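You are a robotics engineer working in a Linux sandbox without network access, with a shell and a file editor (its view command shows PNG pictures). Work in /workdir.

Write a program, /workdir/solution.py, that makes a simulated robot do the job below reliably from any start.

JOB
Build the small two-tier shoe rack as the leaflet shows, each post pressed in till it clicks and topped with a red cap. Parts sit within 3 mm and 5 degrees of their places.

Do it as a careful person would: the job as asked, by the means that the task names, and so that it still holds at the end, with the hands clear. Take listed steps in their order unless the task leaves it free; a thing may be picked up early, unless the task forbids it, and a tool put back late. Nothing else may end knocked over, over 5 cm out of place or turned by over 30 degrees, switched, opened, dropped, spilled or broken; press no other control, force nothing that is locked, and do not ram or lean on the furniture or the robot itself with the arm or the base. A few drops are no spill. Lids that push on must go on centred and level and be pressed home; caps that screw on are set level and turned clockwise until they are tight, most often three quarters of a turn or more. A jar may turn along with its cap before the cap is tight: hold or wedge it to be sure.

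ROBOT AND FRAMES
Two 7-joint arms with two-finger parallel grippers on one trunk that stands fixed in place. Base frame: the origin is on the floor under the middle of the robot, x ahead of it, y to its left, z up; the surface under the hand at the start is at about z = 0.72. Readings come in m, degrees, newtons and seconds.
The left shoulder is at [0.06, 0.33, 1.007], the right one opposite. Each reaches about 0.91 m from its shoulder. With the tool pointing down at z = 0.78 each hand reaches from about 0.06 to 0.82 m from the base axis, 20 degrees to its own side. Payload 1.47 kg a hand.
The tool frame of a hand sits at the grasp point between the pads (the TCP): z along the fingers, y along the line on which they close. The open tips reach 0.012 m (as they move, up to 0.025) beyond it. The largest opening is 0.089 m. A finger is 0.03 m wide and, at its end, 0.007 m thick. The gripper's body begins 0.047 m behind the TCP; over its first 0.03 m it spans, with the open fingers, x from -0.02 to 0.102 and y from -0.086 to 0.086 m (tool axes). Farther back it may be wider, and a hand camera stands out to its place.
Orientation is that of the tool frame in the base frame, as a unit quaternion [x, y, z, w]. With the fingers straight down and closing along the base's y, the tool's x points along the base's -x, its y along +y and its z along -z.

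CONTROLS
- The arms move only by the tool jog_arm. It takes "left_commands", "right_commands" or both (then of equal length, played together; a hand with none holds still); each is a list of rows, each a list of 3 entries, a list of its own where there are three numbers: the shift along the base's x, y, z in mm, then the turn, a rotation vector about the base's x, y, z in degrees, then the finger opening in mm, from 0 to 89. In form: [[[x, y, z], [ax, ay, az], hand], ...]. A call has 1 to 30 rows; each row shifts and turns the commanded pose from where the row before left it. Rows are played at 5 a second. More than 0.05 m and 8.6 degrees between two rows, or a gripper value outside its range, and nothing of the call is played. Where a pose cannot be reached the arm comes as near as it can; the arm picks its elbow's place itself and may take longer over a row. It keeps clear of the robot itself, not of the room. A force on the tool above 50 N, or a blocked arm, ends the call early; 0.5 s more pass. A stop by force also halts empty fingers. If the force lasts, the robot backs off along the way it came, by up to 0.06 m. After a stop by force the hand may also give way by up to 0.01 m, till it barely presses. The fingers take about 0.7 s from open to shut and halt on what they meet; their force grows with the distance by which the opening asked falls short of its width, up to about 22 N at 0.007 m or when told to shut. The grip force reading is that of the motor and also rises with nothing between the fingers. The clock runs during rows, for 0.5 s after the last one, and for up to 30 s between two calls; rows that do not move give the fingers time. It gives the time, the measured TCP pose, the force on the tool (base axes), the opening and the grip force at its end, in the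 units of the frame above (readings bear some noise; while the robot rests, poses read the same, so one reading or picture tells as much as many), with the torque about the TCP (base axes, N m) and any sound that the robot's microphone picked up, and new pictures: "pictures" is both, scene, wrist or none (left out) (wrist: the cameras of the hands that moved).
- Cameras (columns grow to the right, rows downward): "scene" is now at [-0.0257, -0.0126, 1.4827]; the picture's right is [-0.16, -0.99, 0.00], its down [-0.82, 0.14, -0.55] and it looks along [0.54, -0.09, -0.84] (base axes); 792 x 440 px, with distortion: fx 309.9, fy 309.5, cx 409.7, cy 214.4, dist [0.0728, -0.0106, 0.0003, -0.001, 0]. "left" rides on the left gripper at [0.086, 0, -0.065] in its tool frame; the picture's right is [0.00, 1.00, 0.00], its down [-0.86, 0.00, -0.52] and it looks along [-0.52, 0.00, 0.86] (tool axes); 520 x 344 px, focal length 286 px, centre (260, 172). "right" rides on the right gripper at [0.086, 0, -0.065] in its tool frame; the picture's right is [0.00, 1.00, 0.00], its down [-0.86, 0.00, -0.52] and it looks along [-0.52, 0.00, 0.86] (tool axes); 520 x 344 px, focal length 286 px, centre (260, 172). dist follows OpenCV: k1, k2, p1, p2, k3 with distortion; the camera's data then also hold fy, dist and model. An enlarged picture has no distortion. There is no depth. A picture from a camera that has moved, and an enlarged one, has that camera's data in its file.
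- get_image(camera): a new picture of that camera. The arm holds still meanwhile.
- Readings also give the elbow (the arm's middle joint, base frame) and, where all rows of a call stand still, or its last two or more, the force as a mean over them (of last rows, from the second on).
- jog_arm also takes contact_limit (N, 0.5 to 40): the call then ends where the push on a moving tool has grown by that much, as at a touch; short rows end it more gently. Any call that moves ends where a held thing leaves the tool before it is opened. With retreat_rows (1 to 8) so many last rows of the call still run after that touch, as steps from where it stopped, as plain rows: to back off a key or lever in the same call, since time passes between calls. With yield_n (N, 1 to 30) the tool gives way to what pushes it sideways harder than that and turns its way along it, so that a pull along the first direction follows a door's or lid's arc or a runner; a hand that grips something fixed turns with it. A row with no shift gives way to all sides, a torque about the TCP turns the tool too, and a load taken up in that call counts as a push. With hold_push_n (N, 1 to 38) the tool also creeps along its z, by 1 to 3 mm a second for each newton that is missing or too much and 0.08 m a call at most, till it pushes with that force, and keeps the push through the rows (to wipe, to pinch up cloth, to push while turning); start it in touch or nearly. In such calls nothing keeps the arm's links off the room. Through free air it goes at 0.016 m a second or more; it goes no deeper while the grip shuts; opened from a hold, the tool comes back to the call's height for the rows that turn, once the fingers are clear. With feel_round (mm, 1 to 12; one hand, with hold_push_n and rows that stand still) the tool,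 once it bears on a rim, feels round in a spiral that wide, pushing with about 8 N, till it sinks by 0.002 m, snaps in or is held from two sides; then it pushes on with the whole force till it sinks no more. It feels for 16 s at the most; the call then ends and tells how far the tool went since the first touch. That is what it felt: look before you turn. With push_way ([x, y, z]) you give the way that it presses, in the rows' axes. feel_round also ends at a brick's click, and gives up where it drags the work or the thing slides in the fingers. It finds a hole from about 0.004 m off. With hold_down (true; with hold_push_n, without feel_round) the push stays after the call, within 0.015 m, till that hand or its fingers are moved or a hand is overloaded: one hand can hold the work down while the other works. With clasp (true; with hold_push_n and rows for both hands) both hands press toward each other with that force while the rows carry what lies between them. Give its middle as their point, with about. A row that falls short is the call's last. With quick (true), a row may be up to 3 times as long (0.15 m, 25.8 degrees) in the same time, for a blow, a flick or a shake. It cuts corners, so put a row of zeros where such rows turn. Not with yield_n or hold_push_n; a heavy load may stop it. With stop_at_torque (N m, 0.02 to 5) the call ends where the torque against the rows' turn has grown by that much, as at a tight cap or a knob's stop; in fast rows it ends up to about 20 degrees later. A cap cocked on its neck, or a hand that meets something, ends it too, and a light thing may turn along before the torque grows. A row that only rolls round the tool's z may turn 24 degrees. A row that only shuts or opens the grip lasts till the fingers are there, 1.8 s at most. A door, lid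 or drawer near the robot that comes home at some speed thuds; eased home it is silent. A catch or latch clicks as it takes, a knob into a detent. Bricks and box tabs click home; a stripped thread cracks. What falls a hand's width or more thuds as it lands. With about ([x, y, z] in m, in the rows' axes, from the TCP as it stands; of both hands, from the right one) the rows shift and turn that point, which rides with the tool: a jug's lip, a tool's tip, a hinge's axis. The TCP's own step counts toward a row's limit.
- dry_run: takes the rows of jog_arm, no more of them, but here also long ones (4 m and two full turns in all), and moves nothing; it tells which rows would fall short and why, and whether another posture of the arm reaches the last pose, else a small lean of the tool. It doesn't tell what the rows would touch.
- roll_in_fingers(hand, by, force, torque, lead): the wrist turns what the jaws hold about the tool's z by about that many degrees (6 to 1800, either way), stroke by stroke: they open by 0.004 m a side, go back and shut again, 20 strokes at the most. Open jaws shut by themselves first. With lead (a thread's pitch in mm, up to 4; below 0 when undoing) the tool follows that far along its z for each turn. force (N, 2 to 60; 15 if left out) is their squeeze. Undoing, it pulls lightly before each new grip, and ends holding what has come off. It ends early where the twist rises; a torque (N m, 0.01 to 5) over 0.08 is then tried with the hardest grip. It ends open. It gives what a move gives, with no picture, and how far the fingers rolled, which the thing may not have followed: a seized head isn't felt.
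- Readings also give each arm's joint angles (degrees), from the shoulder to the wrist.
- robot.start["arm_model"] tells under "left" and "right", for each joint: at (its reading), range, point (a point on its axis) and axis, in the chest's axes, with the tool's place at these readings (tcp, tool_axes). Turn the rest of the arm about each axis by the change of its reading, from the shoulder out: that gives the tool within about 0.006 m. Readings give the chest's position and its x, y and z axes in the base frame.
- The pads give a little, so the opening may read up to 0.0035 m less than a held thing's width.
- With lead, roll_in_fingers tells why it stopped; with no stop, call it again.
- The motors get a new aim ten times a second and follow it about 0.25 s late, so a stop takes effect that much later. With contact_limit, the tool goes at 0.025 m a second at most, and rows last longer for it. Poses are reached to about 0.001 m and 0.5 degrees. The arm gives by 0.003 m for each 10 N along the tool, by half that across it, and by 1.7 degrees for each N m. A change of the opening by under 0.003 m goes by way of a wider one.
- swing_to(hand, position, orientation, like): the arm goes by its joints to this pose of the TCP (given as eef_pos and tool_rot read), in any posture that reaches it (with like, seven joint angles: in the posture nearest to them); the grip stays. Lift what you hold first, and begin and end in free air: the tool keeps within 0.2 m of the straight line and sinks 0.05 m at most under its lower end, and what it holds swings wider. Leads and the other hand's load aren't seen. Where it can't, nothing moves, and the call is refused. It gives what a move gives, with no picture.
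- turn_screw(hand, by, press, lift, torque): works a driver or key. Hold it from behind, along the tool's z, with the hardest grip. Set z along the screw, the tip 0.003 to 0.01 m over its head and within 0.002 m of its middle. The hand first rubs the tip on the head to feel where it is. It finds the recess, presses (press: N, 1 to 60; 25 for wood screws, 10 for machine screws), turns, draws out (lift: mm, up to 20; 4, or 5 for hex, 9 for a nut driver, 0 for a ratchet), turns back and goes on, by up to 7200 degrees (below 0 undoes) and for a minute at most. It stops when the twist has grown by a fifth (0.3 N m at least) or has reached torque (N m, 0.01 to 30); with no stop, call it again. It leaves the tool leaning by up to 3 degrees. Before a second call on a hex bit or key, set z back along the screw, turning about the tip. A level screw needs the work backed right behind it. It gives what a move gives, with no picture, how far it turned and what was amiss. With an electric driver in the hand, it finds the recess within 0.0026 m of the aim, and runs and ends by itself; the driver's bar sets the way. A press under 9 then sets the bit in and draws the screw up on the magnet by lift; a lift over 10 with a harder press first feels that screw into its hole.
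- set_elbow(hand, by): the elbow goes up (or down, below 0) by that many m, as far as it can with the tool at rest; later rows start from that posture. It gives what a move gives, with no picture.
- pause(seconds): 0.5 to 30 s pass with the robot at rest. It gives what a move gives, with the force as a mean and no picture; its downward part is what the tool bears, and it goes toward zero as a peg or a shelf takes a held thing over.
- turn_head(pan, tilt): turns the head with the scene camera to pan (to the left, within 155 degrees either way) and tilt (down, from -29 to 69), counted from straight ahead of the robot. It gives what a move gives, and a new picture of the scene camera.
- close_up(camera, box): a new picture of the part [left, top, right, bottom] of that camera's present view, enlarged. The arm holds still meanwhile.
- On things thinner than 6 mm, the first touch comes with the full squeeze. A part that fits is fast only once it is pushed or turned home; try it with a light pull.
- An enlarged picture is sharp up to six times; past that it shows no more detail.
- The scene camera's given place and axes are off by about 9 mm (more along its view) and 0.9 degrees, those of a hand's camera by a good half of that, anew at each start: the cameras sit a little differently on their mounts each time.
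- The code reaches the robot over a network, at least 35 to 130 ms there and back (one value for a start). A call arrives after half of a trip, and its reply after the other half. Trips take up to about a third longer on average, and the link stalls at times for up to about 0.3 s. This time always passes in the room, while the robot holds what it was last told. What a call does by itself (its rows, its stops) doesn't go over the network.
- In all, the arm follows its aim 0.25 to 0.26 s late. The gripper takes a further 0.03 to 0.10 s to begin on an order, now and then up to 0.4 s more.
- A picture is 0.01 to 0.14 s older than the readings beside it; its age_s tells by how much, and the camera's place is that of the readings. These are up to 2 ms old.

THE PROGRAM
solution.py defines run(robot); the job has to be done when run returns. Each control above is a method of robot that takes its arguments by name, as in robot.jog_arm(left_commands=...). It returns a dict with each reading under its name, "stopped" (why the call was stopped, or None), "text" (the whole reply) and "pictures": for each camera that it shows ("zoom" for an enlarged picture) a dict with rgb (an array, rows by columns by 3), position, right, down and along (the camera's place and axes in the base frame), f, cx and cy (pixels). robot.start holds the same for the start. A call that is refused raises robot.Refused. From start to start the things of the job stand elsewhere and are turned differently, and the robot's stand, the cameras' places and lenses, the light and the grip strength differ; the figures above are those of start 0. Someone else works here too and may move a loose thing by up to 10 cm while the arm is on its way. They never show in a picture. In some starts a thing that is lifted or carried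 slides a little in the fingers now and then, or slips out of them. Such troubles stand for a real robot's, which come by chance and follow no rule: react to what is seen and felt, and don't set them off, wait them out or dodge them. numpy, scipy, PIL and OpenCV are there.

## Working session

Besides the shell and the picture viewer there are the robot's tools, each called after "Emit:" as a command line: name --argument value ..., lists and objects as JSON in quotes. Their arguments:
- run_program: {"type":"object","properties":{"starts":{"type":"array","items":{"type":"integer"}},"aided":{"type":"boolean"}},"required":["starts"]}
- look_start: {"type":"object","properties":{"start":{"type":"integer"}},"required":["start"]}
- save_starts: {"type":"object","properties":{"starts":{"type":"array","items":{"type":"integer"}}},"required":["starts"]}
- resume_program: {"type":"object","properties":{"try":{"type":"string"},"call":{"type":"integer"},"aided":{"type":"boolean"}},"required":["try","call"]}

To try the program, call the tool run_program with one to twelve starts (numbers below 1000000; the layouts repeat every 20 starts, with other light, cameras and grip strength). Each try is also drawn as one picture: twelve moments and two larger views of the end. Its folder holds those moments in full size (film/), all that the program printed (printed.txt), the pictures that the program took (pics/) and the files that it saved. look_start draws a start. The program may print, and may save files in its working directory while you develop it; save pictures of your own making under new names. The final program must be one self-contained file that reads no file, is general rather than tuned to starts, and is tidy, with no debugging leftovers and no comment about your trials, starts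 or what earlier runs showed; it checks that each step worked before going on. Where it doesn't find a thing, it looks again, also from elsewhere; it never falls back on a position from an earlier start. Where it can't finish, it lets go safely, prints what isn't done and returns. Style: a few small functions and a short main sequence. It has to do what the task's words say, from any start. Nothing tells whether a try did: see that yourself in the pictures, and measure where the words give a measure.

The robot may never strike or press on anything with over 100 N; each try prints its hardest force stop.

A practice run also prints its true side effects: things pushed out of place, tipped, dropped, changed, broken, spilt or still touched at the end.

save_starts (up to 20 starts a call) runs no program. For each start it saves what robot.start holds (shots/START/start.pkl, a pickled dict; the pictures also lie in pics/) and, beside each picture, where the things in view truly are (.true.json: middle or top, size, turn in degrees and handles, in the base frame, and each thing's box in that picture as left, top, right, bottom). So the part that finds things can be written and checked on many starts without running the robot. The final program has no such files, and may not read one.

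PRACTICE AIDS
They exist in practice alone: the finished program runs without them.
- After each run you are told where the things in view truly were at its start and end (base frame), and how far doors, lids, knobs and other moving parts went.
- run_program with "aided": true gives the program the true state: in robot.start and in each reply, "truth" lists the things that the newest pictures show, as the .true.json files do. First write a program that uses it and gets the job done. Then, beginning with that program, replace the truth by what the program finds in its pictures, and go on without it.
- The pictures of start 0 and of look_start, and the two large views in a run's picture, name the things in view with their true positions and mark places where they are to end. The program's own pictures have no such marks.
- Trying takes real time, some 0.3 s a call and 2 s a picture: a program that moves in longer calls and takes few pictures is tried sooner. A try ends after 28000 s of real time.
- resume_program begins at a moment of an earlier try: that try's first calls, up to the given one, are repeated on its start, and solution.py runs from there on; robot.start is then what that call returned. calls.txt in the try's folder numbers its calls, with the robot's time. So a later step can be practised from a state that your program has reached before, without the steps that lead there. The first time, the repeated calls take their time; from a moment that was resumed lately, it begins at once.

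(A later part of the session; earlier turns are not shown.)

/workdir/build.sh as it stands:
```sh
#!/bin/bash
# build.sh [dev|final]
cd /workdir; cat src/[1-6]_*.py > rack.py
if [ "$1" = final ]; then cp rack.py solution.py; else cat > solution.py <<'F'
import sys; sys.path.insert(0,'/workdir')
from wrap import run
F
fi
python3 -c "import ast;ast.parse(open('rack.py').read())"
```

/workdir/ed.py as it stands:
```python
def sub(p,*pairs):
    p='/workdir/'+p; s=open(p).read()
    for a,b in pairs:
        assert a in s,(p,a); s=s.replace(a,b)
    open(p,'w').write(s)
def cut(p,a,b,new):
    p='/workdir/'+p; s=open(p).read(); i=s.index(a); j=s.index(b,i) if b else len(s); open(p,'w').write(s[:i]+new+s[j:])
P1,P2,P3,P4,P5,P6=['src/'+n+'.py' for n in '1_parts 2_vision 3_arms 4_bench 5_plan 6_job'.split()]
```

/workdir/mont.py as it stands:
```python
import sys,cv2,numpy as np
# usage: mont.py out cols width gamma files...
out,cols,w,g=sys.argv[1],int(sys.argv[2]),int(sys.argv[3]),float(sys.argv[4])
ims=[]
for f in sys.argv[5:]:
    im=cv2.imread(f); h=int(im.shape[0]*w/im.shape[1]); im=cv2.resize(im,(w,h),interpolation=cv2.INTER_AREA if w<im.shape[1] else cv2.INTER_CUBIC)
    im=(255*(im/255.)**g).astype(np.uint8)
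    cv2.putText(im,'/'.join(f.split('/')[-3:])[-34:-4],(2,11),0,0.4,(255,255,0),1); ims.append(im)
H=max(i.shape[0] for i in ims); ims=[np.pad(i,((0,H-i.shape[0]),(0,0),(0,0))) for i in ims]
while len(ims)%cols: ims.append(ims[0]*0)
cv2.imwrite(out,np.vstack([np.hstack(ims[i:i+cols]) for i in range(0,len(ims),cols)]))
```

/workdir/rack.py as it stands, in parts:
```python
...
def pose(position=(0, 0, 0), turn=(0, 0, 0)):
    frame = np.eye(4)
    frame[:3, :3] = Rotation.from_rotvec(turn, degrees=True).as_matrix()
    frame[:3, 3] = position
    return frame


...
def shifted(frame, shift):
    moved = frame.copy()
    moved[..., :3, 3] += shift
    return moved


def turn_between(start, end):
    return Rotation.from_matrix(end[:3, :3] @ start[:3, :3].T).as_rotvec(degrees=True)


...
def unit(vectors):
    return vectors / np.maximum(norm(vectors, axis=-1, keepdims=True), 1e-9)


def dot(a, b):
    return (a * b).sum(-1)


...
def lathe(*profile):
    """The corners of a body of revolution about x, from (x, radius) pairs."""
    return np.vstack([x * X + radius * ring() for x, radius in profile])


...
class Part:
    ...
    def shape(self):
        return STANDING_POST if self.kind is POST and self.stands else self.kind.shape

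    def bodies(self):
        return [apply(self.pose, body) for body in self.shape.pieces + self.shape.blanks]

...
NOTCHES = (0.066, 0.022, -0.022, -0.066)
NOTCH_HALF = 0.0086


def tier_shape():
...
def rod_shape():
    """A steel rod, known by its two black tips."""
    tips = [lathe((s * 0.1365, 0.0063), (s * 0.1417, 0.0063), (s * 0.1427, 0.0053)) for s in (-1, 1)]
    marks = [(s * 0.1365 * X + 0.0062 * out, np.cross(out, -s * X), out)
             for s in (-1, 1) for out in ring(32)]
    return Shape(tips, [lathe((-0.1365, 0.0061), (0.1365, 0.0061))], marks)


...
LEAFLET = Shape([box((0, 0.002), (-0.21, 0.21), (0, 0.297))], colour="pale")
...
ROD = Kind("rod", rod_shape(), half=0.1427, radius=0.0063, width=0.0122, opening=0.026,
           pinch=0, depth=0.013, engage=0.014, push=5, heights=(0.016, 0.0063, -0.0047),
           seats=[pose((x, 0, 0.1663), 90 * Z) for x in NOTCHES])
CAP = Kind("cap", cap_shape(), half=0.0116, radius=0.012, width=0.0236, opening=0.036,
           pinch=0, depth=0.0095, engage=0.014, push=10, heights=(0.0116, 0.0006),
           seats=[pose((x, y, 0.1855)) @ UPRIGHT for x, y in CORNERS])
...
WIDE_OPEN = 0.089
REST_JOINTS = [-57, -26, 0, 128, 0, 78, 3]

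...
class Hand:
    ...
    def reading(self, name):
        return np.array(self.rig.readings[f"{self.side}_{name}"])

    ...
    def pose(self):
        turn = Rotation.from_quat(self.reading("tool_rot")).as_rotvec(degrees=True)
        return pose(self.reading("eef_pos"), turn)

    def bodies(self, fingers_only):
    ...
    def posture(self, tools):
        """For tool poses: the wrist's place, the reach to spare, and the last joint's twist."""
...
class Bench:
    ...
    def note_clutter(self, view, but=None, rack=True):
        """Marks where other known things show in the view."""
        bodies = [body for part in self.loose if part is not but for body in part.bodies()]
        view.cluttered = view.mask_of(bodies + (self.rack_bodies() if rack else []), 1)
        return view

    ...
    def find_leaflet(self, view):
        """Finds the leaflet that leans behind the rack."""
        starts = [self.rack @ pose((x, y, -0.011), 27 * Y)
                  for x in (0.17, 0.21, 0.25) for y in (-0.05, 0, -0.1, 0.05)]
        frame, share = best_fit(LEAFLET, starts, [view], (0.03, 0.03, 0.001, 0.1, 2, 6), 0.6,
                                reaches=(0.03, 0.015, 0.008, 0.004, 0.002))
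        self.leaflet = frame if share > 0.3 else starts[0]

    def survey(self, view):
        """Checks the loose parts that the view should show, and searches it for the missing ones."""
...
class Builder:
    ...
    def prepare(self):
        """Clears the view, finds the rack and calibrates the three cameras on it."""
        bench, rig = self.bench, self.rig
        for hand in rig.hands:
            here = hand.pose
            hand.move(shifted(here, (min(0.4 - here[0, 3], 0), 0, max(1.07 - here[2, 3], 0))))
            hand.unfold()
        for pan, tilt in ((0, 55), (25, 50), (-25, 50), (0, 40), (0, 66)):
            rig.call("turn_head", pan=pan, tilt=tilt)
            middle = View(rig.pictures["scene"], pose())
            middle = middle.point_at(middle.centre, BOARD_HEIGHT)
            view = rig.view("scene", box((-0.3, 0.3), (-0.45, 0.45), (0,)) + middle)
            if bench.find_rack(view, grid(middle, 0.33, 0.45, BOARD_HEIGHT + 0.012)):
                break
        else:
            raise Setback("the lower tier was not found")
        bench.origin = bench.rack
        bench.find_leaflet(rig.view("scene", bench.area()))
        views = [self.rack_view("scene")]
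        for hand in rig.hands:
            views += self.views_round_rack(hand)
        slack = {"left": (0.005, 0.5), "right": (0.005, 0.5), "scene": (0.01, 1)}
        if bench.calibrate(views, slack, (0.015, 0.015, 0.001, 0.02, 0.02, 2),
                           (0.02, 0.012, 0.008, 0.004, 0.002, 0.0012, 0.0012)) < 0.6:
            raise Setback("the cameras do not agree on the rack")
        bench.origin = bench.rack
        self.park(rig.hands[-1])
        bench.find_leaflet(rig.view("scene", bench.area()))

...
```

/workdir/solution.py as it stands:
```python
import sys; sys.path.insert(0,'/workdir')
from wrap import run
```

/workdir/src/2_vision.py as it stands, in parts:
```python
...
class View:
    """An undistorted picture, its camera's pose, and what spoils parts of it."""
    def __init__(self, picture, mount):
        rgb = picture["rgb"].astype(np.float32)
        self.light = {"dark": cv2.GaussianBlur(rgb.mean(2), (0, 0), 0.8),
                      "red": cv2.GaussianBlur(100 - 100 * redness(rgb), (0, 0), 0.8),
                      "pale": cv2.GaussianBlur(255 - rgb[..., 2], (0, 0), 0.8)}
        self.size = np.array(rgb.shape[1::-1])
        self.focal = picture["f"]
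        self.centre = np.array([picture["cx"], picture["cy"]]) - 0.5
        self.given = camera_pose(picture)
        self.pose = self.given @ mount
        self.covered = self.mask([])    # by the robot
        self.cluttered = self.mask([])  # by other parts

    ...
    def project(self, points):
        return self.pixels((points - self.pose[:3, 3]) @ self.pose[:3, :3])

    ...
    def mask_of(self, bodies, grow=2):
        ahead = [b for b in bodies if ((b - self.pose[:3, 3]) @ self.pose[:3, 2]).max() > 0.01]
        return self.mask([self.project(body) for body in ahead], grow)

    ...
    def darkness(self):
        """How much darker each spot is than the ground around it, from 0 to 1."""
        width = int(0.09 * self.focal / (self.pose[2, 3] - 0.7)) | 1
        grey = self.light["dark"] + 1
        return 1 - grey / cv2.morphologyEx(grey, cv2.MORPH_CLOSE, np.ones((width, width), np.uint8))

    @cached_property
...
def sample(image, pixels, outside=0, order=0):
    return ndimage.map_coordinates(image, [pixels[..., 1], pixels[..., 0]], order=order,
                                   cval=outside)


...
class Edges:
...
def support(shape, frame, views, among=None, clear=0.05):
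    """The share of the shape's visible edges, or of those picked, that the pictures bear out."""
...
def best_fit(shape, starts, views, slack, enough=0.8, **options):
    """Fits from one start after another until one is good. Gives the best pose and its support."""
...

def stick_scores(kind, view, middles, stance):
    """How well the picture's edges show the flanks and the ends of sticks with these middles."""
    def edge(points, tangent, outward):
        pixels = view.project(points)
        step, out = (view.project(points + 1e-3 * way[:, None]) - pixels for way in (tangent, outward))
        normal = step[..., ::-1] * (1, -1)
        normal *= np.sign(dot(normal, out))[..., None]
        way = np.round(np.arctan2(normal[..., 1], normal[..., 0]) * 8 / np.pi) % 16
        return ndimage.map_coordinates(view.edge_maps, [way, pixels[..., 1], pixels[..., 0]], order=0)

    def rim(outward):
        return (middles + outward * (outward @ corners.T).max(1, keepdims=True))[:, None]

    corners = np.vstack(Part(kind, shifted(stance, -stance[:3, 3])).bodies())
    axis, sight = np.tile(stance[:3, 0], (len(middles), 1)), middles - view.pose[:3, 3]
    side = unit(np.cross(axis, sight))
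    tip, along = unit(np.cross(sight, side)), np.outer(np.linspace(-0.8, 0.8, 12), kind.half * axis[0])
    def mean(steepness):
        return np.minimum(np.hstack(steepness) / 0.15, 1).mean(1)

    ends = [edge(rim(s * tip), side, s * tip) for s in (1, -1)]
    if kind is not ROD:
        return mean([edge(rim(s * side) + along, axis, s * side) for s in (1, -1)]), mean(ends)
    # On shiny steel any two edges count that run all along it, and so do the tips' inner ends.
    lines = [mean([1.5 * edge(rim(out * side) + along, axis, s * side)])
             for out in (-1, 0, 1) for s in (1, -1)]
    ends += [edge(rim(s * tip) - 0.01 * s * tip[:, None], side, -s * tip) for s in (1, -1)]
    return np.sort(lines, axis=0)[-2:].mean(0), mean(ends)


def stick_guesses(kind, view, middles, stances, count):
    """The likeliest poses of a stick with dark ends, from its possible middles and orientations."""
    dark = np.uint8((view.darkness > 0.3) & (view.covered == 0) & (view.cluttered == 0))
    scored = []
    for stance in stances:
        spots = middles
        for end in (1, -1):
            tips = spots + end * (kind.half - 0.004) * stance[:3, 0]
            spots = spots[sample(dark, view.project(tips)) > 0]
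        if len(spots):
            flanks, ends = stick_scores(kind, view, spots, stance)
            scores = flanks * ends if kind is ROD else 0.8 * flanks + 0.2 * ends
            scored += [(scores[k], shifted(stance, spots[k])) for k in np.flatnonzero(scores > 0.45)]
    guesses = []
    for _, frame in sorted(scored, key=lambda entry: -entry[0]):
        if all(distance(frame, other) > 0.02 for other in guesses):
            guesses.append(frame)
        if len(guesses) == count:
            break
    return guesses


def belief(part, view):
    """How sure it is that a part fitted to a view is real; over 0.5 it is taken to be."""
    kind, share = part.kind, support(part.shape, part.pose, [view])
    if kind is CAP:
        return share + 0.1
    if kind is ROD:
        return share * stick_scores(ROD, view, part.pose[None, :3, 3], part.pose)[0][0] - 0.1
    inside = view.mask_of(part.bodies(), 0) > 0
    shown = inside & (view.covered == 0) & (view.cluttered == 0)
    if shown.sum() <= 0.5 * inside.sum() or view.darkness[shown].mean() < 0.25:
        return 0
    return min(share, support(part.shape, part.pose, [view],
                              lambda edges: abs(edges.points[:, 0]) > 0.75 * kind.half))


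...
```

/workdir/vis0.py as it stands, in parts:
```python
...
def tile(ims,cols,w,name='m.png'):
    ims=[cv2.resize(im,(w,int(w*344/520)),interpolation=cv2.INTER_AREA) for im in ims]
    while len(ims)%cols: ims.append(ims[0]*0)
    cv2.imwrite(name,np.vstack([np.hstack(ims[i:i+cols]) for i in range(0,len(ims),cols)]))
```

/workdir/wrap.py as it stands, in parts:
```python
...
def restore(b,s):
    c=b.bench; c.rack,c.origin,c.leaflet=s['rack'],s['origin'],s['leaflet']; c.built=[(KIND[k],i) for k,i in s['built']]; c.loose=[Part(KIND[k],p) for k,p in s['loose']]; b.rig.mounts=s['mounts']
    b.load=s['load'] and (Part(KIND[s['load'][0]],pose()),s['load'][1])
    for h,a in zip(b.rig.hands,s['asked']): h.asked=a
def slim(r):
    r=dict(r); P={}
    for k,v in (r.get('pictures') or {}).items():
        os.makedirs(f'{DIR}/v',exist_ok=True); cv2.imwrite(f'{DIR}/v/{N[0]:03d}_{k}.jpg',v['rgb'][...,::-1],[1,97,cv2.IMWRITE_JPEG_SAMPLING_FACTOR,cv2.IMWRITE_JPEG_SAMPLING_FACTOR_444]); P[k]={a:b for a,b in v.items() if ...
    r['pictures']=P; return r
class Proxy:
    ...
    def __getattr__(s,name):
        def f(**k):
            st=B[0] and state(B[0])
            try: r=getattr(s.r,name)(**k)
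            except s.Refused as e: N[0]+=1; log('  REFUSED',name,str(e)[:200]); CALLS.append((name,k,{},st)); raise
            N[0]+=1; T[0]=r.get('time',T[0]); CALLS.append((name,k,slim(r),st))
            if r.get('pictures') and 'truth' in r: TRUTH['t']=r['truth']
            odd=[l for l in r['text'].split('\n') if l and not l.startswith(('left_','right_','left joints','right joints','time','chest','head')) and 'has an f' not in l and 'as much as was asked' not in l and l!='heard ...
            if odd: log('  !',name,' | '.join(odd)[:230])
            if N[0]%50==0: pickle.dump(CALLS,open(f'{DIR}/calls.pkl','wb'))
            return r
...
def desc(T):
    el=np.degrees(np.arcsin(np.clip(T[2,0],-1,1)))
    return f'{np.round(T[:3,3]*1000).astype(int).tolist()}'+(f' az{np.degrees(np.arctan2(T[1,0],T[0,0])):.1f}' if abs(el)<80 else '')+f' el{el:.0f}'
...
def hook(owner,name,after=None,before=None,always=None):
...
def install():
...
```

View /workdir/m.jpg

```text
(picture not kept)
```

```bash
cd /workdir && cat > off.py <<'E'
"""Offline replay helpers."""
import pickle,sys,time,wrap,rack
from wrap import *
wrap.OUT=sys.stdout; wrap.DIR='/tmp'; install()
class Run:
    def __init__(s,name):
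        s.d='/workdir/runs/'+name; s.C=pickle.load(open(s.d+'/calls.pkl','rb'))
    def reply(s,n):
        r=dict(s.C[n][2]); r['pictures']={k:dict(v,rgb=cv2.imread(f'{s.d}/v/{n:03d}_{k}.jpg')[...,::-1].copy()) for k,v in (r.get('pictures') or {}).items()}
        return r
    def at(s,n,state=None):
        """A builder as it was just before call n, whose robot replays the calls from n on."""
        class Rb:
            start=s.reply(0); Refused=RuntimeError; k=n
            def __getattr__(r,name):
                def f(**a):
                    while s.C[r.k][0]!=name: r.k+=1
                    r.k+=1; wrap.N[0]=r.k-1; return s.reply(r.k-1)
                return f
        b=Builder(Rb())
        for i in range(1,n):
            b.rig.readings.update(s.C[i][2])
            if s.C[i][0]=='turn_head': b.rig.pictures.update(s.reply(i)['pictures'])
            if 'truth' in s.C[i][2] and s.C[i][2].get('pictures'): TRUTH['t']=s.C[i][2]['truth']
        restore(b,s.C[state or n][3]); return b
    def view(s,n,b=None):
        b=b or s.at(n); b.rig.robot.k=n; return b.rig.view(s.C[n][1]['camera'],[(0.5,0,.7),(.4,.1,.7)])
E
python3 - <<'E'
import json,glob,pickle,numpy as np
for s in range(20):
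    f=glob.glob(f'/workdir/shots/{s}/**/*scene*.true.json',recursive=True)[0]
    T=json.load(open(f)); T=T if isinstance(T,list) else T.get('things',T)
    if s==0: print([t['name'] for t in T]); print([t for t in T if 'leaf' in t['name']])
    t=[t for t in T if 'tier' in t['name']]; l=[t for t in T if 'leaf' in t['name']]
    if t and l: print(s,np.round(np.array(l[0]['centre'])-t[0]['centre'],3),l[0].get('yaw'),l[0].get('tilt'),t[0]['yaw'])
C=pickle.load(open('/workdir/runs/009_start1/calls.pkl','rb'))
for k in ('left_elbow','right_elbow','left_eef_pos','left_joint angles'): print(k,C[34][2].get(k),C[35][2].get(k))
print(C[0][2]['arm_model']['left'])
E
python3 mont.py m.jpg 3 520 1 runs/009_start9/dbg_04[68]_survey0.jpg runs/009_start1/dbg_17[68]_survey0.jpg runs/009_start1/dbg_155_conf*.jpg
```

```text
['notched rail', 'notched rail', 'steel rod', 'steel rod', 'steel rod', 'steel rod', 'red end cap', 'red end cap', 'red end cap', 'red end cap', 'round post', 'round post', 'round post', 'round post', 'lower tier', 'shoe rack work board']
[]
8 [ 0.263 -0.05   0.101] -86.0 0 -90.0
left_elbow [0.0171, 0.263, 1.2952] None
right_elbow [0.0177, -0.262, 1.2888] None
left_eef_pos [0.25, 0.62, 1.0503] None
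left_joint angles [-57.2, -25.8, 0.3, 128.0, 0.2, 77.8, 2.9] None
{'at': [70.57, -32.21, -46.72, 124.07, -23.2, 80.13, -147.14], 'range': [[-175.0, 175.0], [-116.0, 118.0], [-175.0, 175.0], [-3.0, 181.0], [-175.0, 175.0], [-95.0, 178.0], [-175.0, 175.0]], 'point': [[0.06, 0.33, 0.0], [0.06, 0.33, 0.0], [0.0081, 0.4773, 0.2479], [0.0542, 0.4613, 0.2671], [0.3646, 0.2973, 0.2786], [0.3646, 0.2973, 0.2786], [0.4284, 0.2562, 0.1816]], 'axis': [[0.0, 0.0, -1.0], [0.9431, 0.3326, 0.0], [0.1773, -0.5026, -0.8461], [0.4416, 0.809, -0.388], [-0.8278, 0.5341, 0.1714], [0.5422, 0.8403, 0.0002], [-0.0001, -0.0002, 1.0]], 'slides': [False, False, False, False, False, False, False], 'tcp': [0.4285, 0.2562, 0.0318], 'tool_axes': [[-1.0, -0.0004, -0.0001], [-0.0004, 1.0, 0.0002], [0.0001, 0.0002, -1.0]]}
```

View /workdir/m.jpg

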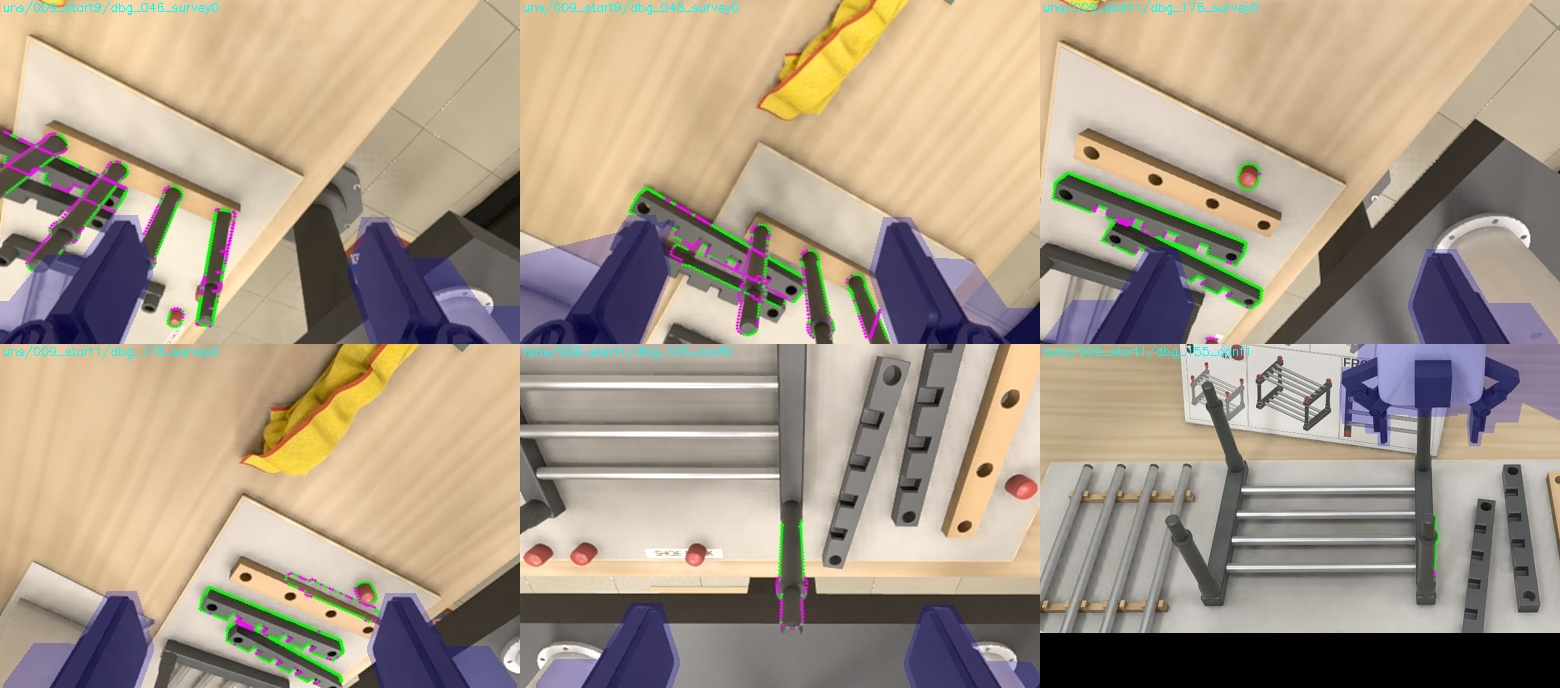

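```bash
cd /workdir && cat > t7.py <<'E'
from off import *
R=Run('009_start1')
n=[i for i,c in enumerate(R.C) if c[0]=='turn_head'][0]
b=R.at(n+1,40); p=R.reply(n)['pictures']['scene']; v=View(p,b.rig.mounts['scene']); im=p['rgb'][...,::-1].copy()
im=cv2.resize(im,None,fx=2,fy=2)
for h in b.rig.hands:
    for q in (h.shoulder,h.reading('elbow'),h.posture(h.pose)[0]):
        px=v.project(np.array([q]))[0]*2; d=(q-v.pose[:3,3])@v.pose[:3,2]
        cv2.circle(im,tuple(px.astype(int)),int(2*v.focal*.06/d),(0,0,255),1); print(q,px)
cv2.imwrite('m.jpg',im); print(v.pose[:3,3])
E
python3 t7.py
```

```text
[0.059868   0.32992397 1.0069    ] [402.54571591 683.79801625]
[0.0165 0.2611 1.2931] [-36.3006594  671.27980663]
[0.20770803 0.55532972 1.2966576 ] [-284.09057907  259.351336  ]
[ 0.060132   -0.33007597  1.0069    ] [1238.07318881  682.18910508]
[ 0.0165 -0.2653  1.2917] [1689.95032141  669.65063219]
[ 0.20947417 -0.5567775   1.29780361] [1926.21471843  253.02540541]
[-0.01594812  0.00167535  1.46834161]
```

View /workdir/m.jpg

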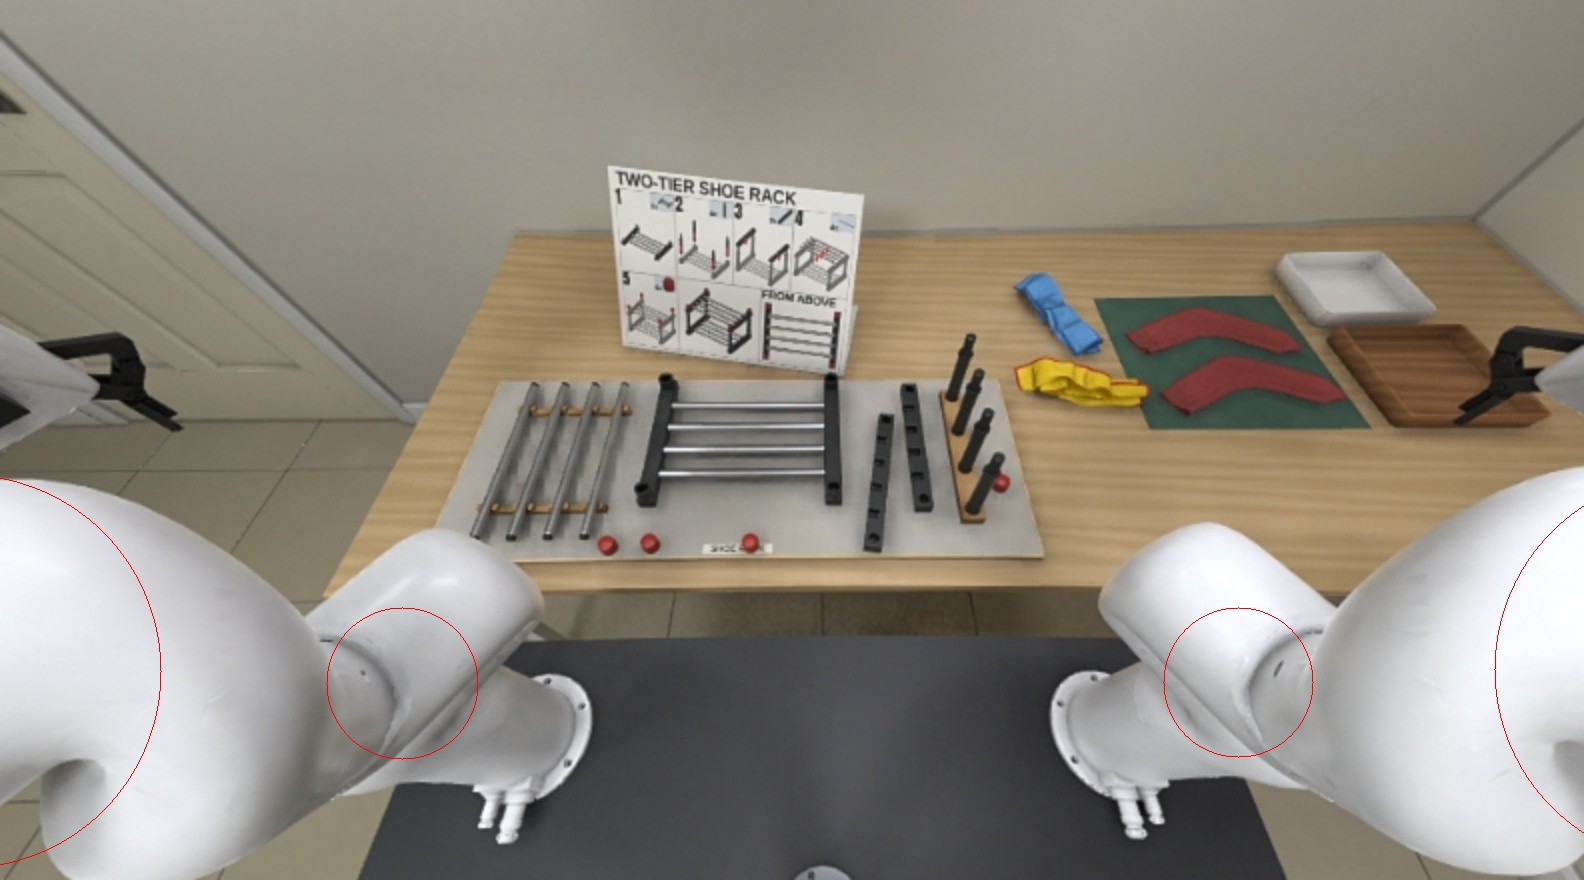

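```bash
cd /workdir && cat > t7.py <<'E'
from off import *
from scipy.optimize import least_squares
R=Run('009_start9')
M=R.C[0][2]['arm_model']['left']
def fk(q):
    T=np.eye(4); T[:3,:3]=np.array(M['tool_axes']).T; T[:3,3]=M['tcp']
    for i in range(6,-1,-1):
        p=np.array(M['point'][i]); T=pose(p)@pose(turn=np.array(M['axis'][i])*(q[i]-M['at'][i]))@pose(-p)@T
    return shifted(T,(0,0,1.007))
b=R.at(37); h=b.rig.hands[0]
for j1 in (-57,-30,-15,0):
    def f(x):
        T=fk([j1,*x]); return [*(T[:3,3]-h.rest[:3,3])*500,*turn_between(T,h.rest)]
    print(j1,least_squares(f,[-26,0,128,0,78,3]).x.round())
B=b.bench
t=time.time()
v=R.view(35)
for x in (0.17,0.21,0.25):
    print([round(support(LEAFLET,fit(LEAFLET,B.rack@pose((x,y,-.011),27*Y),[v],(0.03, 0.03, 0.001, 0.1, 2, 6),reaches=(0.03, 0.015, 0.008, 0.004, 0.002)),[v]),2) for y in (-.1,-.05,0,.05,.1)])
print(time.time()-t)
b=R.at(38); v=R.view(38,b)
hook(rack,'belief',lambda r,p,v:p.kind is ROD and print('   ',desc(p.pose),round(r,2),round(support(p.shape,p.pose,[v]),2)))
hook(rack,'stick_guesses',lambda r,k,*a:k is ROD and print([desc(x) for x in r]))
b.bench.survey(v)
E
python3 t7.py
```

```text
-57 [-26.   0. 128.   0.  78.   3.]
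-30 [-28. -21. 128. -10.  79.  13.]
-15 [-32. -32. 127. -17.  81.  20.]
0 [-38. -42. 127. -24.  84.  27.]
[np.float32(0.61), np.float32(0.62), np.float32(0.53), np.float32(1.0), np.float32(0.44)]
[np.float32(0.24), np.float32(0.28), np.float32(0.46), np.float32(1.0), np.float32(0.42)]
[np.float32(0.27), np.float32(0.31), np.float32(0.42), np.float32(0.36), np.float32(0.18)]
0.18127655982971191
['[583, 387, 747] az0.0 el0', '[583, 336, 747] az2.0 el0', '[619, 243, 747] az0.0 el0', '[583, 237, 747] az2.0 el0']
    [589, 387, 747] az0.0 el0 0.7 0.91
    [589, 337, 747] az0.1 el0 0.65 0.93
    [621, 245, 747] az-1.6 el-1 0.27 0.57
    [589, 237, 747] az0.0 el0 0.56 0.91
    [589, 387, 747] az0.0 el0 0.7 0.91
    [589, 337, 747] az0.1 el0 0.65 0.93
    [589, 237, 747] az0.0 el0 0.56 0.91
    [621, 245, 747] az-1.6 el-1 0.29 0.61
[]
['[637, -111, 737] az0.0 el0']
    [639, -109, 737] az1.2 el-4 0.31 0.7
 38    0 survey scene +rod[589,387] +rod[589,337] +rod[589,237] +cap[435,197] missing [0, 1, 1, 0]
```

```bash
cd /workdir && cat > t7.py <<'E'
from off import *
for name,x,ys in (('009_start9',.589,(.387,.337,.287,.237)),('009_start1',.439,(.487,.437,.387,.337)),('009_start0',.439,(.336,.286,.236,.186))):
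  R=Run(name); b=R.at(38); v=R.view(38,b)
  for y in ys:
    m=np.array([[x+dx,y+dy,.747] for dx in (-.003,0,.003) for dy in (-.0015,0,.0015)])
    f,e=stick_scores(ROD,v,m,pose())
    print(y,'flank',f.round(2)[3:6],'ends',e.round(2)[[1,4,7]],'dark',[sample(v.darkness,v.project(m+s*.1387*X)).round(2)[[1,4,7]] for s in (1,-1)])
  if name=='009_start9':
    p=v.project(np.array([[.75,.42,.747],[.42,.2,.747]])); im=v.rgb[...,::-1][int(p[0,1])-10:int(p[1,1])+10,int(p[0,0])-70:int(p[1,0])+40]; cv2.imwrite('m.jpg',cv2.resize(im,None,fx=3,fy=3,interpolation=cv2.INTER_CUBIC))
E
python3 t7.py
```

```text
0.387 flank [0.87 0.88 0.89] ends [0.28 0.28 0.32] dark [array([0.32, 0.31, 0.44], dtype=float32), array([0.77, 0.69, 0.64], dtype=float32)]
0.337 flank [0.81 0.81 0.82] ends [0.26 0.26 0.25] dark [array([0.29, 0.3 , 0.41], dtype=float32), array([0.76, 0.65, 0.61], dtype=float32)]
0.287 flank [0.79 0.75 0.78] ends [0.26 0.26 0.11] dark [array([0.24, 0.25, 0.35], dtype=float32), array([0.76, 0.73, 0.6 ], dtype=float32)]
0.237 flank [0.73 0.71 0.72] ends [0.25 0.25 0.15] dark [array([0.25, 0.26, 0.38], dtype=float32), array([0.78, 0.74, 0.61], dtype=float32)]
0.487 flank [1. 1. 1.] ends [0.53 0.53 0.28] dark [array([0.29, 0.3 , 0.67], dtype=float32), array([0.  , 0.  , 0.46], dtype=float32)]
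0.437 flank [0.96 0.96 0.96] ends [0.37 0.27 0.27] dark [array([0.28, 0.32, 0.66], dtype=float32), array([0.72, 0.65, 0.6 ], dtype=float32)]
0.387 flank [0.96 0.96 0.96] ends [0.26 0.26 0.06] dark [array([0.26, 0.28, 0.6 ], dtype=float32), array([0.72, 0.66, 0.58], dtype=float32)]
0.337 flank [0.89 0.9  0.92] ends [0.26 0.26 0.05] dark [array([0.27, 0.26, 0.56], dtype=float32), array([0.72, 0.62, 0.59], dtype=float32)]
0.336 flank [0.98 0.97 0.97] ends [0.36 0.3  0.15] dark [array([0.35, 0.33, 0.55], dtype=float32), array([0.76, 0.68, 0.59], dtype=float32)]
0.286 flank [0.95 0.95 0.94] ends [0.28 0.28 0.15] dark [array([0.3 , 0.31, 0.52], dtype=float32), array([0.77, 0.72, 0.61], dtype=float32)]
0.236 flank [0.94 0.92 0.93] ends [0.27 0.27 0.11] dark [array([0.3 , 0.31, 0.52], dtype=float32), array([0.77, 0.74, 0.61], dtype=float32)]
0.186 flank [0.92 0.92 0.92] ends [0.28 0.28 0.14] dark [array([0.27, 0.27, 0.42], dtype=float32), array([0.76, 0.72, 0.61], dtype=float32)]
```

View /workdir/m.jpg

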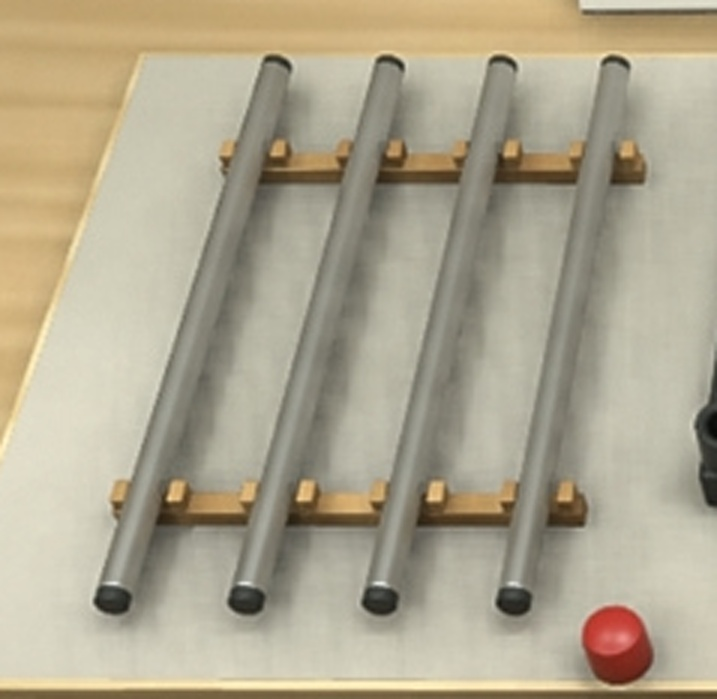

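```bash
cd /workdir && cat > e1.py <<'E'
from ed import *
cut(P2,'def stick_scores','def stick_guesses','''def edge_score(view, points, tangent, outward):
    """For each row of points, how clearly the picture turns lighter outward across it, 0 to 1."""
    pixels = view.project(points)
    step, out = (view.project(points + 1e-3 * way[:, None]) - pixels for way in (tangent, outward))
    normal = step[..., ::-1] * (1, -1)
    normal *= np.sign(dot(normal, out))[..., None]
    way = np.round(np.arctan2(normal[..., 1], normal[..., 0]) * 8 / np.pi) % 16
    steep = ndimage.map_coordinates(view.edge_maps, [way, pixels[..., 1], pixels[..., 0]], order=0)
    return np.minimum(steep / 0.12, 1).mean(1)


def stick_scores(kind, view, middles, stance):
    """How well the picture's edges show the flanks and the ends of sticks with these middles."""
    corners = np.vstack(Part(kind, shifted(stance, -stance[:3, 3])).bodies())
    axis, sight = np.tile(stance[:3, 0], (len(middles), 1)), middles - view.pose[:3, 3]
    side = unit(np.cross(axis, sight))
    tip, facing = unit(np.cross(sight, side)), np.cross(axis, side)
    along = np.outer(np.linspace(-0.8, 0.8, 12), kind.half * axis[0])

    def line(out, sign):
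        points = middles + out * side * (out * side @ corners.T).max(1, keepdims=True)
        return edge_score(view, points[:, None] + along, axis, sign * side)

    def end(outward):
        corner = corners[(outward @ corners.T).argmax(1)]
        points = middles + corner - dot(corner, side)[:, None] * side
        return edge_score(view, points[:, None], side, outward)

    ends = [end(tip), end(-tip)]
    if kind is not ROD:
        return (line(1, 1) + line(-1, -1)) / 2, np.mean(ends, axis=0)
    # On shiny steel any two edges count that run all along it, and so do the tips' inner ends.
    lines = np.sort([line(out, sign) for out in (-1, 0, 1) for sign in (1, -1)], axis=0)
    ends += [edge_score(view, (middles + s * ROD_STEEL * axis + kind.radius * facing)[:, None],
                        side, -s * axis) for s in (1, -1)]
    return lines[-2:].mean(0), np.mean(ends, axis=0)


''')
sub(P2,('''            tips = spots + end * (kind.half - 0.004) * stance[:3, 0]
''','''            tips = spots + end * (kind.half - 0.003) * axis + 0.006 * (1 - axis[2]) * Z
'''),('''        spots = middles
''','''        spots, axis = middles, stance[:3, 0]
'''))
sub(P1,('NOTCH_HALF = 0.0086\n','NOTCH_HALF = 0.0086\nROD_STEEL = 0.1365  # half the length of a rod between its black tips\n'),('s * 0.1365','s * ROD_STEEL'),('lathe((-0.1365, 0.0061), (0.1365, 0.0061))','lathe((-ROD_STEEL, 0.0061), (ROD_STEEL, 0.0061))'))
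sub(P3,('REST_JOINTS = [-57, -26, 0, 128, 0, 78, 3]','REST_JOINTS = [-20, -30, -28, 127, -14, 80, 18]'))
sub(P4,('''        starts = [self.rack @ pose((x, y, -0.011), 27 * Y)
                  for x in (0.17, 0.21, 0.25) for y in (-0.05, 0, -0.1, 0.05)]
        frame, share = best_fit(LEAFLET, starts, [view], (0.03, 0.03, 0.001, 0.1, 2, 6), 0.6,''','''        starts = [self.rack @ pose((x, y, -0.011), yaw * Z) @ pose(turn=27 * Y)
                  for yaw, x, y in product((0, 9, -9), (0.19, 0.15, 0.23),
                                           (0, -0.04, 0.04, -0.08, 0.08, -0.12, 0.12))]
        frame, share = best_fit(LEAFLET, starts, [view], (0.03, 0.03, 0.001, 0.1, 2, 6), 0.9,'''))
E
python3 e1.py && ./build.sh dev && cat > t7.py <<'E'
from off import *
hook(rack,'belief',lambda r,p,v:r>.35 and p.kind is not CAP and print('   ',p.kind.name,desc(p.pose),round(r,2),round(support(p.shape,p.pose,[v]),2),np.round(stick_scores(p.kind,v,p.pose[None,:3,3],p.pose),2).ravel()))
for name in ('009_start9','009_start1','009_start0'):
  R=Run(name); b=R.at(35); b.bench.find_leaflet(R.view(35,b)); print(desc(b.bench.leaflet),LAST['s'])
  for n in (37,38):
    t=time.time(); b.bench.survey(R.view(n,b)); print(time.time()-t)
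E
python3 t7.py | awk '!s[$0]++'
```

```text
[795, 55, 723] az1.1 el-29 1.0
    post [561, -325, 813] el90 0.97 0.97 [0.94 1.  ]
    post [701, -325, 813] el90 0.98 0.98 [0.96 1.  ]
    post [491, -325, 813] el90 0.98 0.98 [0.93 1.  ]
    post [631, -325, 813] el90 0.95 0.95 [0.96 1.  ]
    post [549, -318, 813] el90 0.42 0.61 [0.85 0.5 ]
    rail [737, -227, 741] az1.9 el-0 0.96 0.96 [1.  0.5]
    rail [734, -280, 741] az-2.8 el-0 0.96 0.96 [1.   0.54]
    rail [355, -379, 741] az90.0 el-1 0.46 0.46 [0.56 0.52]
 37    0 survey scene +post[491,-325] +post[701,-325] +post[561,-325] +post[631,-325] +rail[737,-227]2 +rail[734,-280]-3 +cap[453,99] +cap[446,-153] +cap[460,-66] missing [0, 0, 4, 1]
3.92110013961792
    rod [589, 387, 747] az0.0 el0 0.66 0.91 [0.83 1.  ]
    rod [589, 337, 747] az0.1 el0 0.6 0.93 [0.76 1.  ]
    rod [589, 287, 747] az0.0 el0 0.58 0.95 [0.72 1.  ]
    rod [589, 237, 747] az0.0 el0 0.48 0.91 [0.64 1.  ]
    rod [597, 240, 737] az-0.3 el1 0.5 0.91 [0.66 1.  ]
 38    0 survey scene +rod[589,387] +rod[589,337] +rod[589,287] +cap[435,197] +rod[597,240] missing [0, 0, 0, 0]
3.5049264430999756
[658, 164, 722] az-10.2 el-29 0.9506173
    post [412, -225, 813] el90 0.92 0.92 [1. 1.]
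    post [482, -225, 813] el90 0.92 0.92 [0.94 1.  ]
    post [552, -224, 813] el90 0.96 0.96 [0.96 1.  ]
    post [342, -225, 813] el90 0.91 0.91 [0.88 1.  ]
    rail [462, -155, 741] az0.2 el-0 0.93 0.93 [1. 1.]
    rail [397, -93, 741] az-9.1 el-0 1.0 1.0 [1. 1.]
    rail [373, -89, 741] az170.9 el0 0.48 0.76 [1.   0.08]
    rail [620, 71, 741] az-89.5 el-0 0.58 0.76 [0.67 0.02]
    rail [483, -2, 741] az89.5 el-1 0.44 0.44 [0.27 0.5 ]
    rail [382, -155, 741] az178.6 el8 0.54 0.54 [0.75 1.  ]
 37    0 survey scene +post[552,-224] +post[482,-225] +post[412,-225] +post[342,-225] +rail[397,-93]-9 +rail[462,-155]0 +cap[292,244] +cap[291,101] +cap[389,-278] missing [0, 0, 4, 1]
3.1398162841796875
    rod [439, 437, 746] az0.1 el-0 0.81 0.95 [0.95 1.  ]
    rod [439, 387, 746] az0.2 el-0 0.76 0.91 [0.95 1.  ]
    rod [439, 337, 746] az0.2 el-0 0.65 0.91 [0.83 1.  ]
    rod [439, 487, 746] az0.2 el-0 0.61 0.72 [0.99 0.75]
    rod [438, 362, 746] az9.9 el1 0.36 0.91 [0.51 1.  ]
 38    0 survey scene +rod[439,437] +rod[439,387] +rod[439,337] +rod[439,487] +cap[290,303] missing [0, 0, 0, 0]
1.3262054920196533
[642, -68, 723] az-5.5 el-29 1.0
    post [551, -375, 813] el90 0.94 0.94 [0.96 1.  ]
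    post [481, -375, 813] el90 0.96 0.96 [0.92 1.  ]
    post [411, -375, 813] el90 0.94 0.94 [0.96 1.  ]
    post [341, -376, 813] el90 0.62 0.79 [0.84 0.56]
    post [541, -368, 813] el90 0.42 0.62 [0.88 0.53]
    post [396, -362, 813] el90 0.38 0.56 [0.84 0.71]
    rail [515, -332, 742] az2.1 el-0 0.83 0.87 [0.92 1.  ]
    rail [483, -478, 742] az-3.8 el2 0.56 0.56 [0.62 1.  ]
    rail [458, -337, 742] az4.4 el1 0.37 0.37 [0.89 0.5 ]
    rail [443, -337, 742] az3.9 el0 0.39 0.39 [0.83 0.  ]
    rail [472, -336, 742] az3.9 el-0 0.4 0.42 [0.89 0.5 ]
    rail [446, -475, 742] az-4.7 el0 0.56 0.67 [0.74 0.56]
    rail [619, -12, 742] az89.6 el-1 0.57 0.82 [0.72 0.  ]
    rail [619, 18, 742] az89.6 el-0 0.42 0.75 [0.82 0.15]
    rail [619, -51, 742] az89.6 el-0 0.62 0.86 [0.73 0.13]
    rod [699, -596, 747] az9.7 el-1 0.38 0.67 [0.72 0.58]
 37    0 survey scene +post[481,-375] +post[551,-375] +post[411,-375] +post[341,-376] +rail[515,-332]2 +rail[619,-51]90 +cap[314,-111] +cap[304,106] +cap[298,-250] +cap[275,-34] missing [0, 0, 4, 0]
3.474045515060425
    rod [439, 286, 747] az0.1 el-0 0.75 0.93 [0.92 1.  ]
    rod [439, 336, 747] az0.1 el-0 0.78 0.93 [0.94 1.  ]
    rod [440, 236, 747] az0.1 el0 0.7 0.91 [0.88 1.  ]
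    rod [440, 186, 747] az0.1 el0 0.65 0.91 [0.83 1.  ]
 38    0 survey scene +rod[439,336] +rod[439,286] +rod[440,236] +rod[440,186] missing [0, 0, 0, 0]
0.8829493522644043
```

```bash
cd /workdir && cat > e1.py <<'E'
from ed import *
sub(P2,('''        self.size = np.array(rgb.shape[1::-1])
''','''        smooth = cv2.GaussianBlur(rgb, (0, 0), 1.2)
        self.colourful = np.ptp(smooth, axis=2) > 0.28 * (smooth.max(2) + 25)
        self.size = np.array(rgb.shape[1::-1])
'''),('''        """How much darker each spot is than the ground around it, from 0 to 1."""''','''        """How much darker each grey spot is than the ground around it, from 0 to 1."""'''),
('''        return 1 - grey / cv2.morphologyEx(grey, cv2.MORPH_CLOSE, np.ones((width, width), np.uint8))
''','''        ground = cv2.morphologyEx(grey, cv2.MORPH_CLOSE, np.ones((width, width), np.uint8))
        return (1 - grey / ground) * ~self.colourful
'''),
('def edge_score(view, points, tangent, outward):','def edge_score(view, points, tangent, outward, clear=0.14):'),
('np.minimum(steep / 0.12, 1)','np.minimum(steep / clear, 1)'),
('return edge_score(view, points[:, None] + along, axis, sign * side)','return edge_score(view, points[:, None] + along, axis, sign * side,\n                          0.07 if kind is ROD else 0.14)'),
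('view.darkness[shown].mean() < 0.25','np.percentile(view.darkness[shown], 25) < 0.2'))
E
python3 e1.py && ./build.sh dev && cat > t7.py <<'E'
from off import *
def bl(r,p,v):
    if p.kind is CAP or support(p.shape,p.pose,[v])<.6: return
    sh=(v.mask_of(p.bodies(),0)>0)&(v.covered==0)&(v.cluttered==0)
    print('   ',p.kind.name,desc(p.pose),round(r,2),round(support(p.shape,p.pose,[v]),2),np.percentile(v.darkness[sh],[10,25,50]).round(2) if sh.any() else '')
hook(rack,'belief',bl)
for name in ('009_start9','009_start0'):
  R=Run(name); b=R.at(35); b.bench.find_leaflet(R.view(35,b))
  for n in (37,38):
    t=time.time(); b.bench.survey(R.view(n,b))
for name,ns in (('009_start9',(40,)),('009_start0',(40,69,161)),('009_start1',(40,99))):
  R=Run(name)
  for n in ns:
    b=R.at(n,n+1); v=R.view(n,b); p=min(b.bench.loose+b.bench.refuted,key=lambda p:norm(v.project(p.pose[None,:3,3])-v.size/2)); belief=rack.belief(p,b.bench.note_clutter(v,p))
E
python3 t7.py | awk '!s[$2$3$4$5]++'
```

```text
    post [491, -325, 813] el90 0.98 0.98 [0.32 0.66 0.76]
    post [561, -325, 813] el90 0.97 0.97 [0.23 0.65 0.77]
    post [701, -325, 813] el90 0.98 0.98 [0.   0.63 0.77]
    post [474, -314, 813] el90 0 0.64 [0. 0. 0.]
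    rail [737, -227, 741] az1.9 el-0 0.96 0.96 [0.49 0.63 0.66]
    rail [734, -280, 741] az-2.8 el-0 0.96 0.96 [0.53 0.66 0.67]
    rail [633, 65, 741] az-90.1 el-0 0 0.63 [0.27 0.28 0.31]
    rail [588, 66, 741] az-89.9 el0 0 0.7 [0.28 0.29 0.32]
    rail [650, 27, 741] az90.2 el-0 0 0.93 [0.27 0.29 0.36]
    rail [650, 55, 741] az90.0 el-0 0 0.88 [0.27 0.29 0.37]
    rail [605, 26, 741] az90.1 el-0 0 0.94 [0.27 0.29 0.32]
    rail [650, 55, 741] az90.4 el0 0 0.93 [0.27 0.29 0.36]
 37    0 survey scene +post[491,-325] +post[701,-325] +post[561,-325] +rail[737,-227]2 +rail[734,-280]-3 +cap[453,99] +cap[446,-153] +cap[460,-66] missing [1, 0, 4, 1]
    rod [589, 387, 747] az0.0 el0 0.76 0.91 [0.22 0.26 0.31]
    rod [589, 337, 747] az0.1 el0 0.73 0.93 [0.2  0.24 0.3 ]
    rod [589, 287, 747] az0.0 el0 0.73 0.95 [0.21 0.24 0.3 ]
    rod [589, 237, 747] az0.0 el0 0.64 0.91 [0.22 0.25 0.3 ]
    rod [589, 362, 747] az169.0 el-1 0.4 0.93 [0.03 0.07 0.22]
    rod [589, 312, 747] az169.0 el-1 0.35 0.93 [0.02 0.07 0.21]
    rod [589, 261, 747] az169.1 el-1 0.28 0.91 [0.02 0.07 0.18]
    post [659, -118, 742] az176.1 el-0 0 0.67 [0.51 0.51 0.51]
    post [595, -30, 742] az92.4 el1 0 0.9 [0.39 0.49 0.52]
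 38    0 survey scene +rod[589,387] +rod[589,337] +rod[589,287] +rod[589,237] +cap[435,197] missing [1, 0, 0, 0]
    post [481, -375, 813] el90 0.96 0.96 [0.   0.69 0.8 ]
    post [551, -375, 813] el90 0.94 0.94 [0.   0.66 0.79]
    post [411, -375, 813] el90 0.94 0.94 [0.24 0.69 0.79]
    post [341, -376, 813] el90 0.62 0.79 [0.45 0.69 0.77]
    rail [515, -332, 742] az2.1 el-0 0.83 0.87 [0.65 0.68 0.7 ]
    rail [383, -470, 742] az-5.1 el-0 0.49 0.79 [0.1  0.62 0.65]
    rod [491, 114, 747] az179.4 el-1 0.4 0.66 [0. 0. 0.]
 37    0 survey scene +post[481,-375] +post[551,-375] +post[411,-375] +post[341,-376] +rail[515,-332]2 +cap[314,-111] +cap[304,106] +cap[298,-250] +cap[275,-34] missing [0, 1, 4, 0]
    rod [439, 336, 747] az0.1 el-0 0.83 0.93 [0.11 0.22 0.32]
    rod [439, 286, 747] az0.1 el-0 0.83 0.93 [0.1  0.22 0.31]
    rod [440, 186, 747] az0.1 el0 0.81 0.91 [0.11 0.21 0.3 ]
    rod [440, 236, 747] az0.1 el0 0.8 0.91 [0.1  0.21 0.29]
    rod [439, 261, 747] az169.1 el-2 0.31 0.91 [0.01 0.04 0.16]
    rod [439, 311, 747] az9.9 el1 0.34 0.91 [0.01 0.04 0.14]
    rod [439, 211, 747] az10.0 el1 0.32 0.93 [0.   0.03 0.14]
 38    0 survey scene +rod[439,286] +rod[439,336] +rod[440,186] +rod[440,236] missing [0, 1, 0, 0]
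    post [480, -375, 813] el90 0.93 0.94 [0.   0.68 0.76]
    post [340, -375, 813] el90 0.94 0.94 [0.48 0.68 0.76]
    rail [514, -332, 742] az2.2 el0 0.78 0.85 [0.46 0.51 0.54]
    post [410, -225, 813] el90 0 0.91 [0.   0.   0.49]
    post [550, -224, 813] el90 0.98 0.98 [0.33 0.6  0.73]
```

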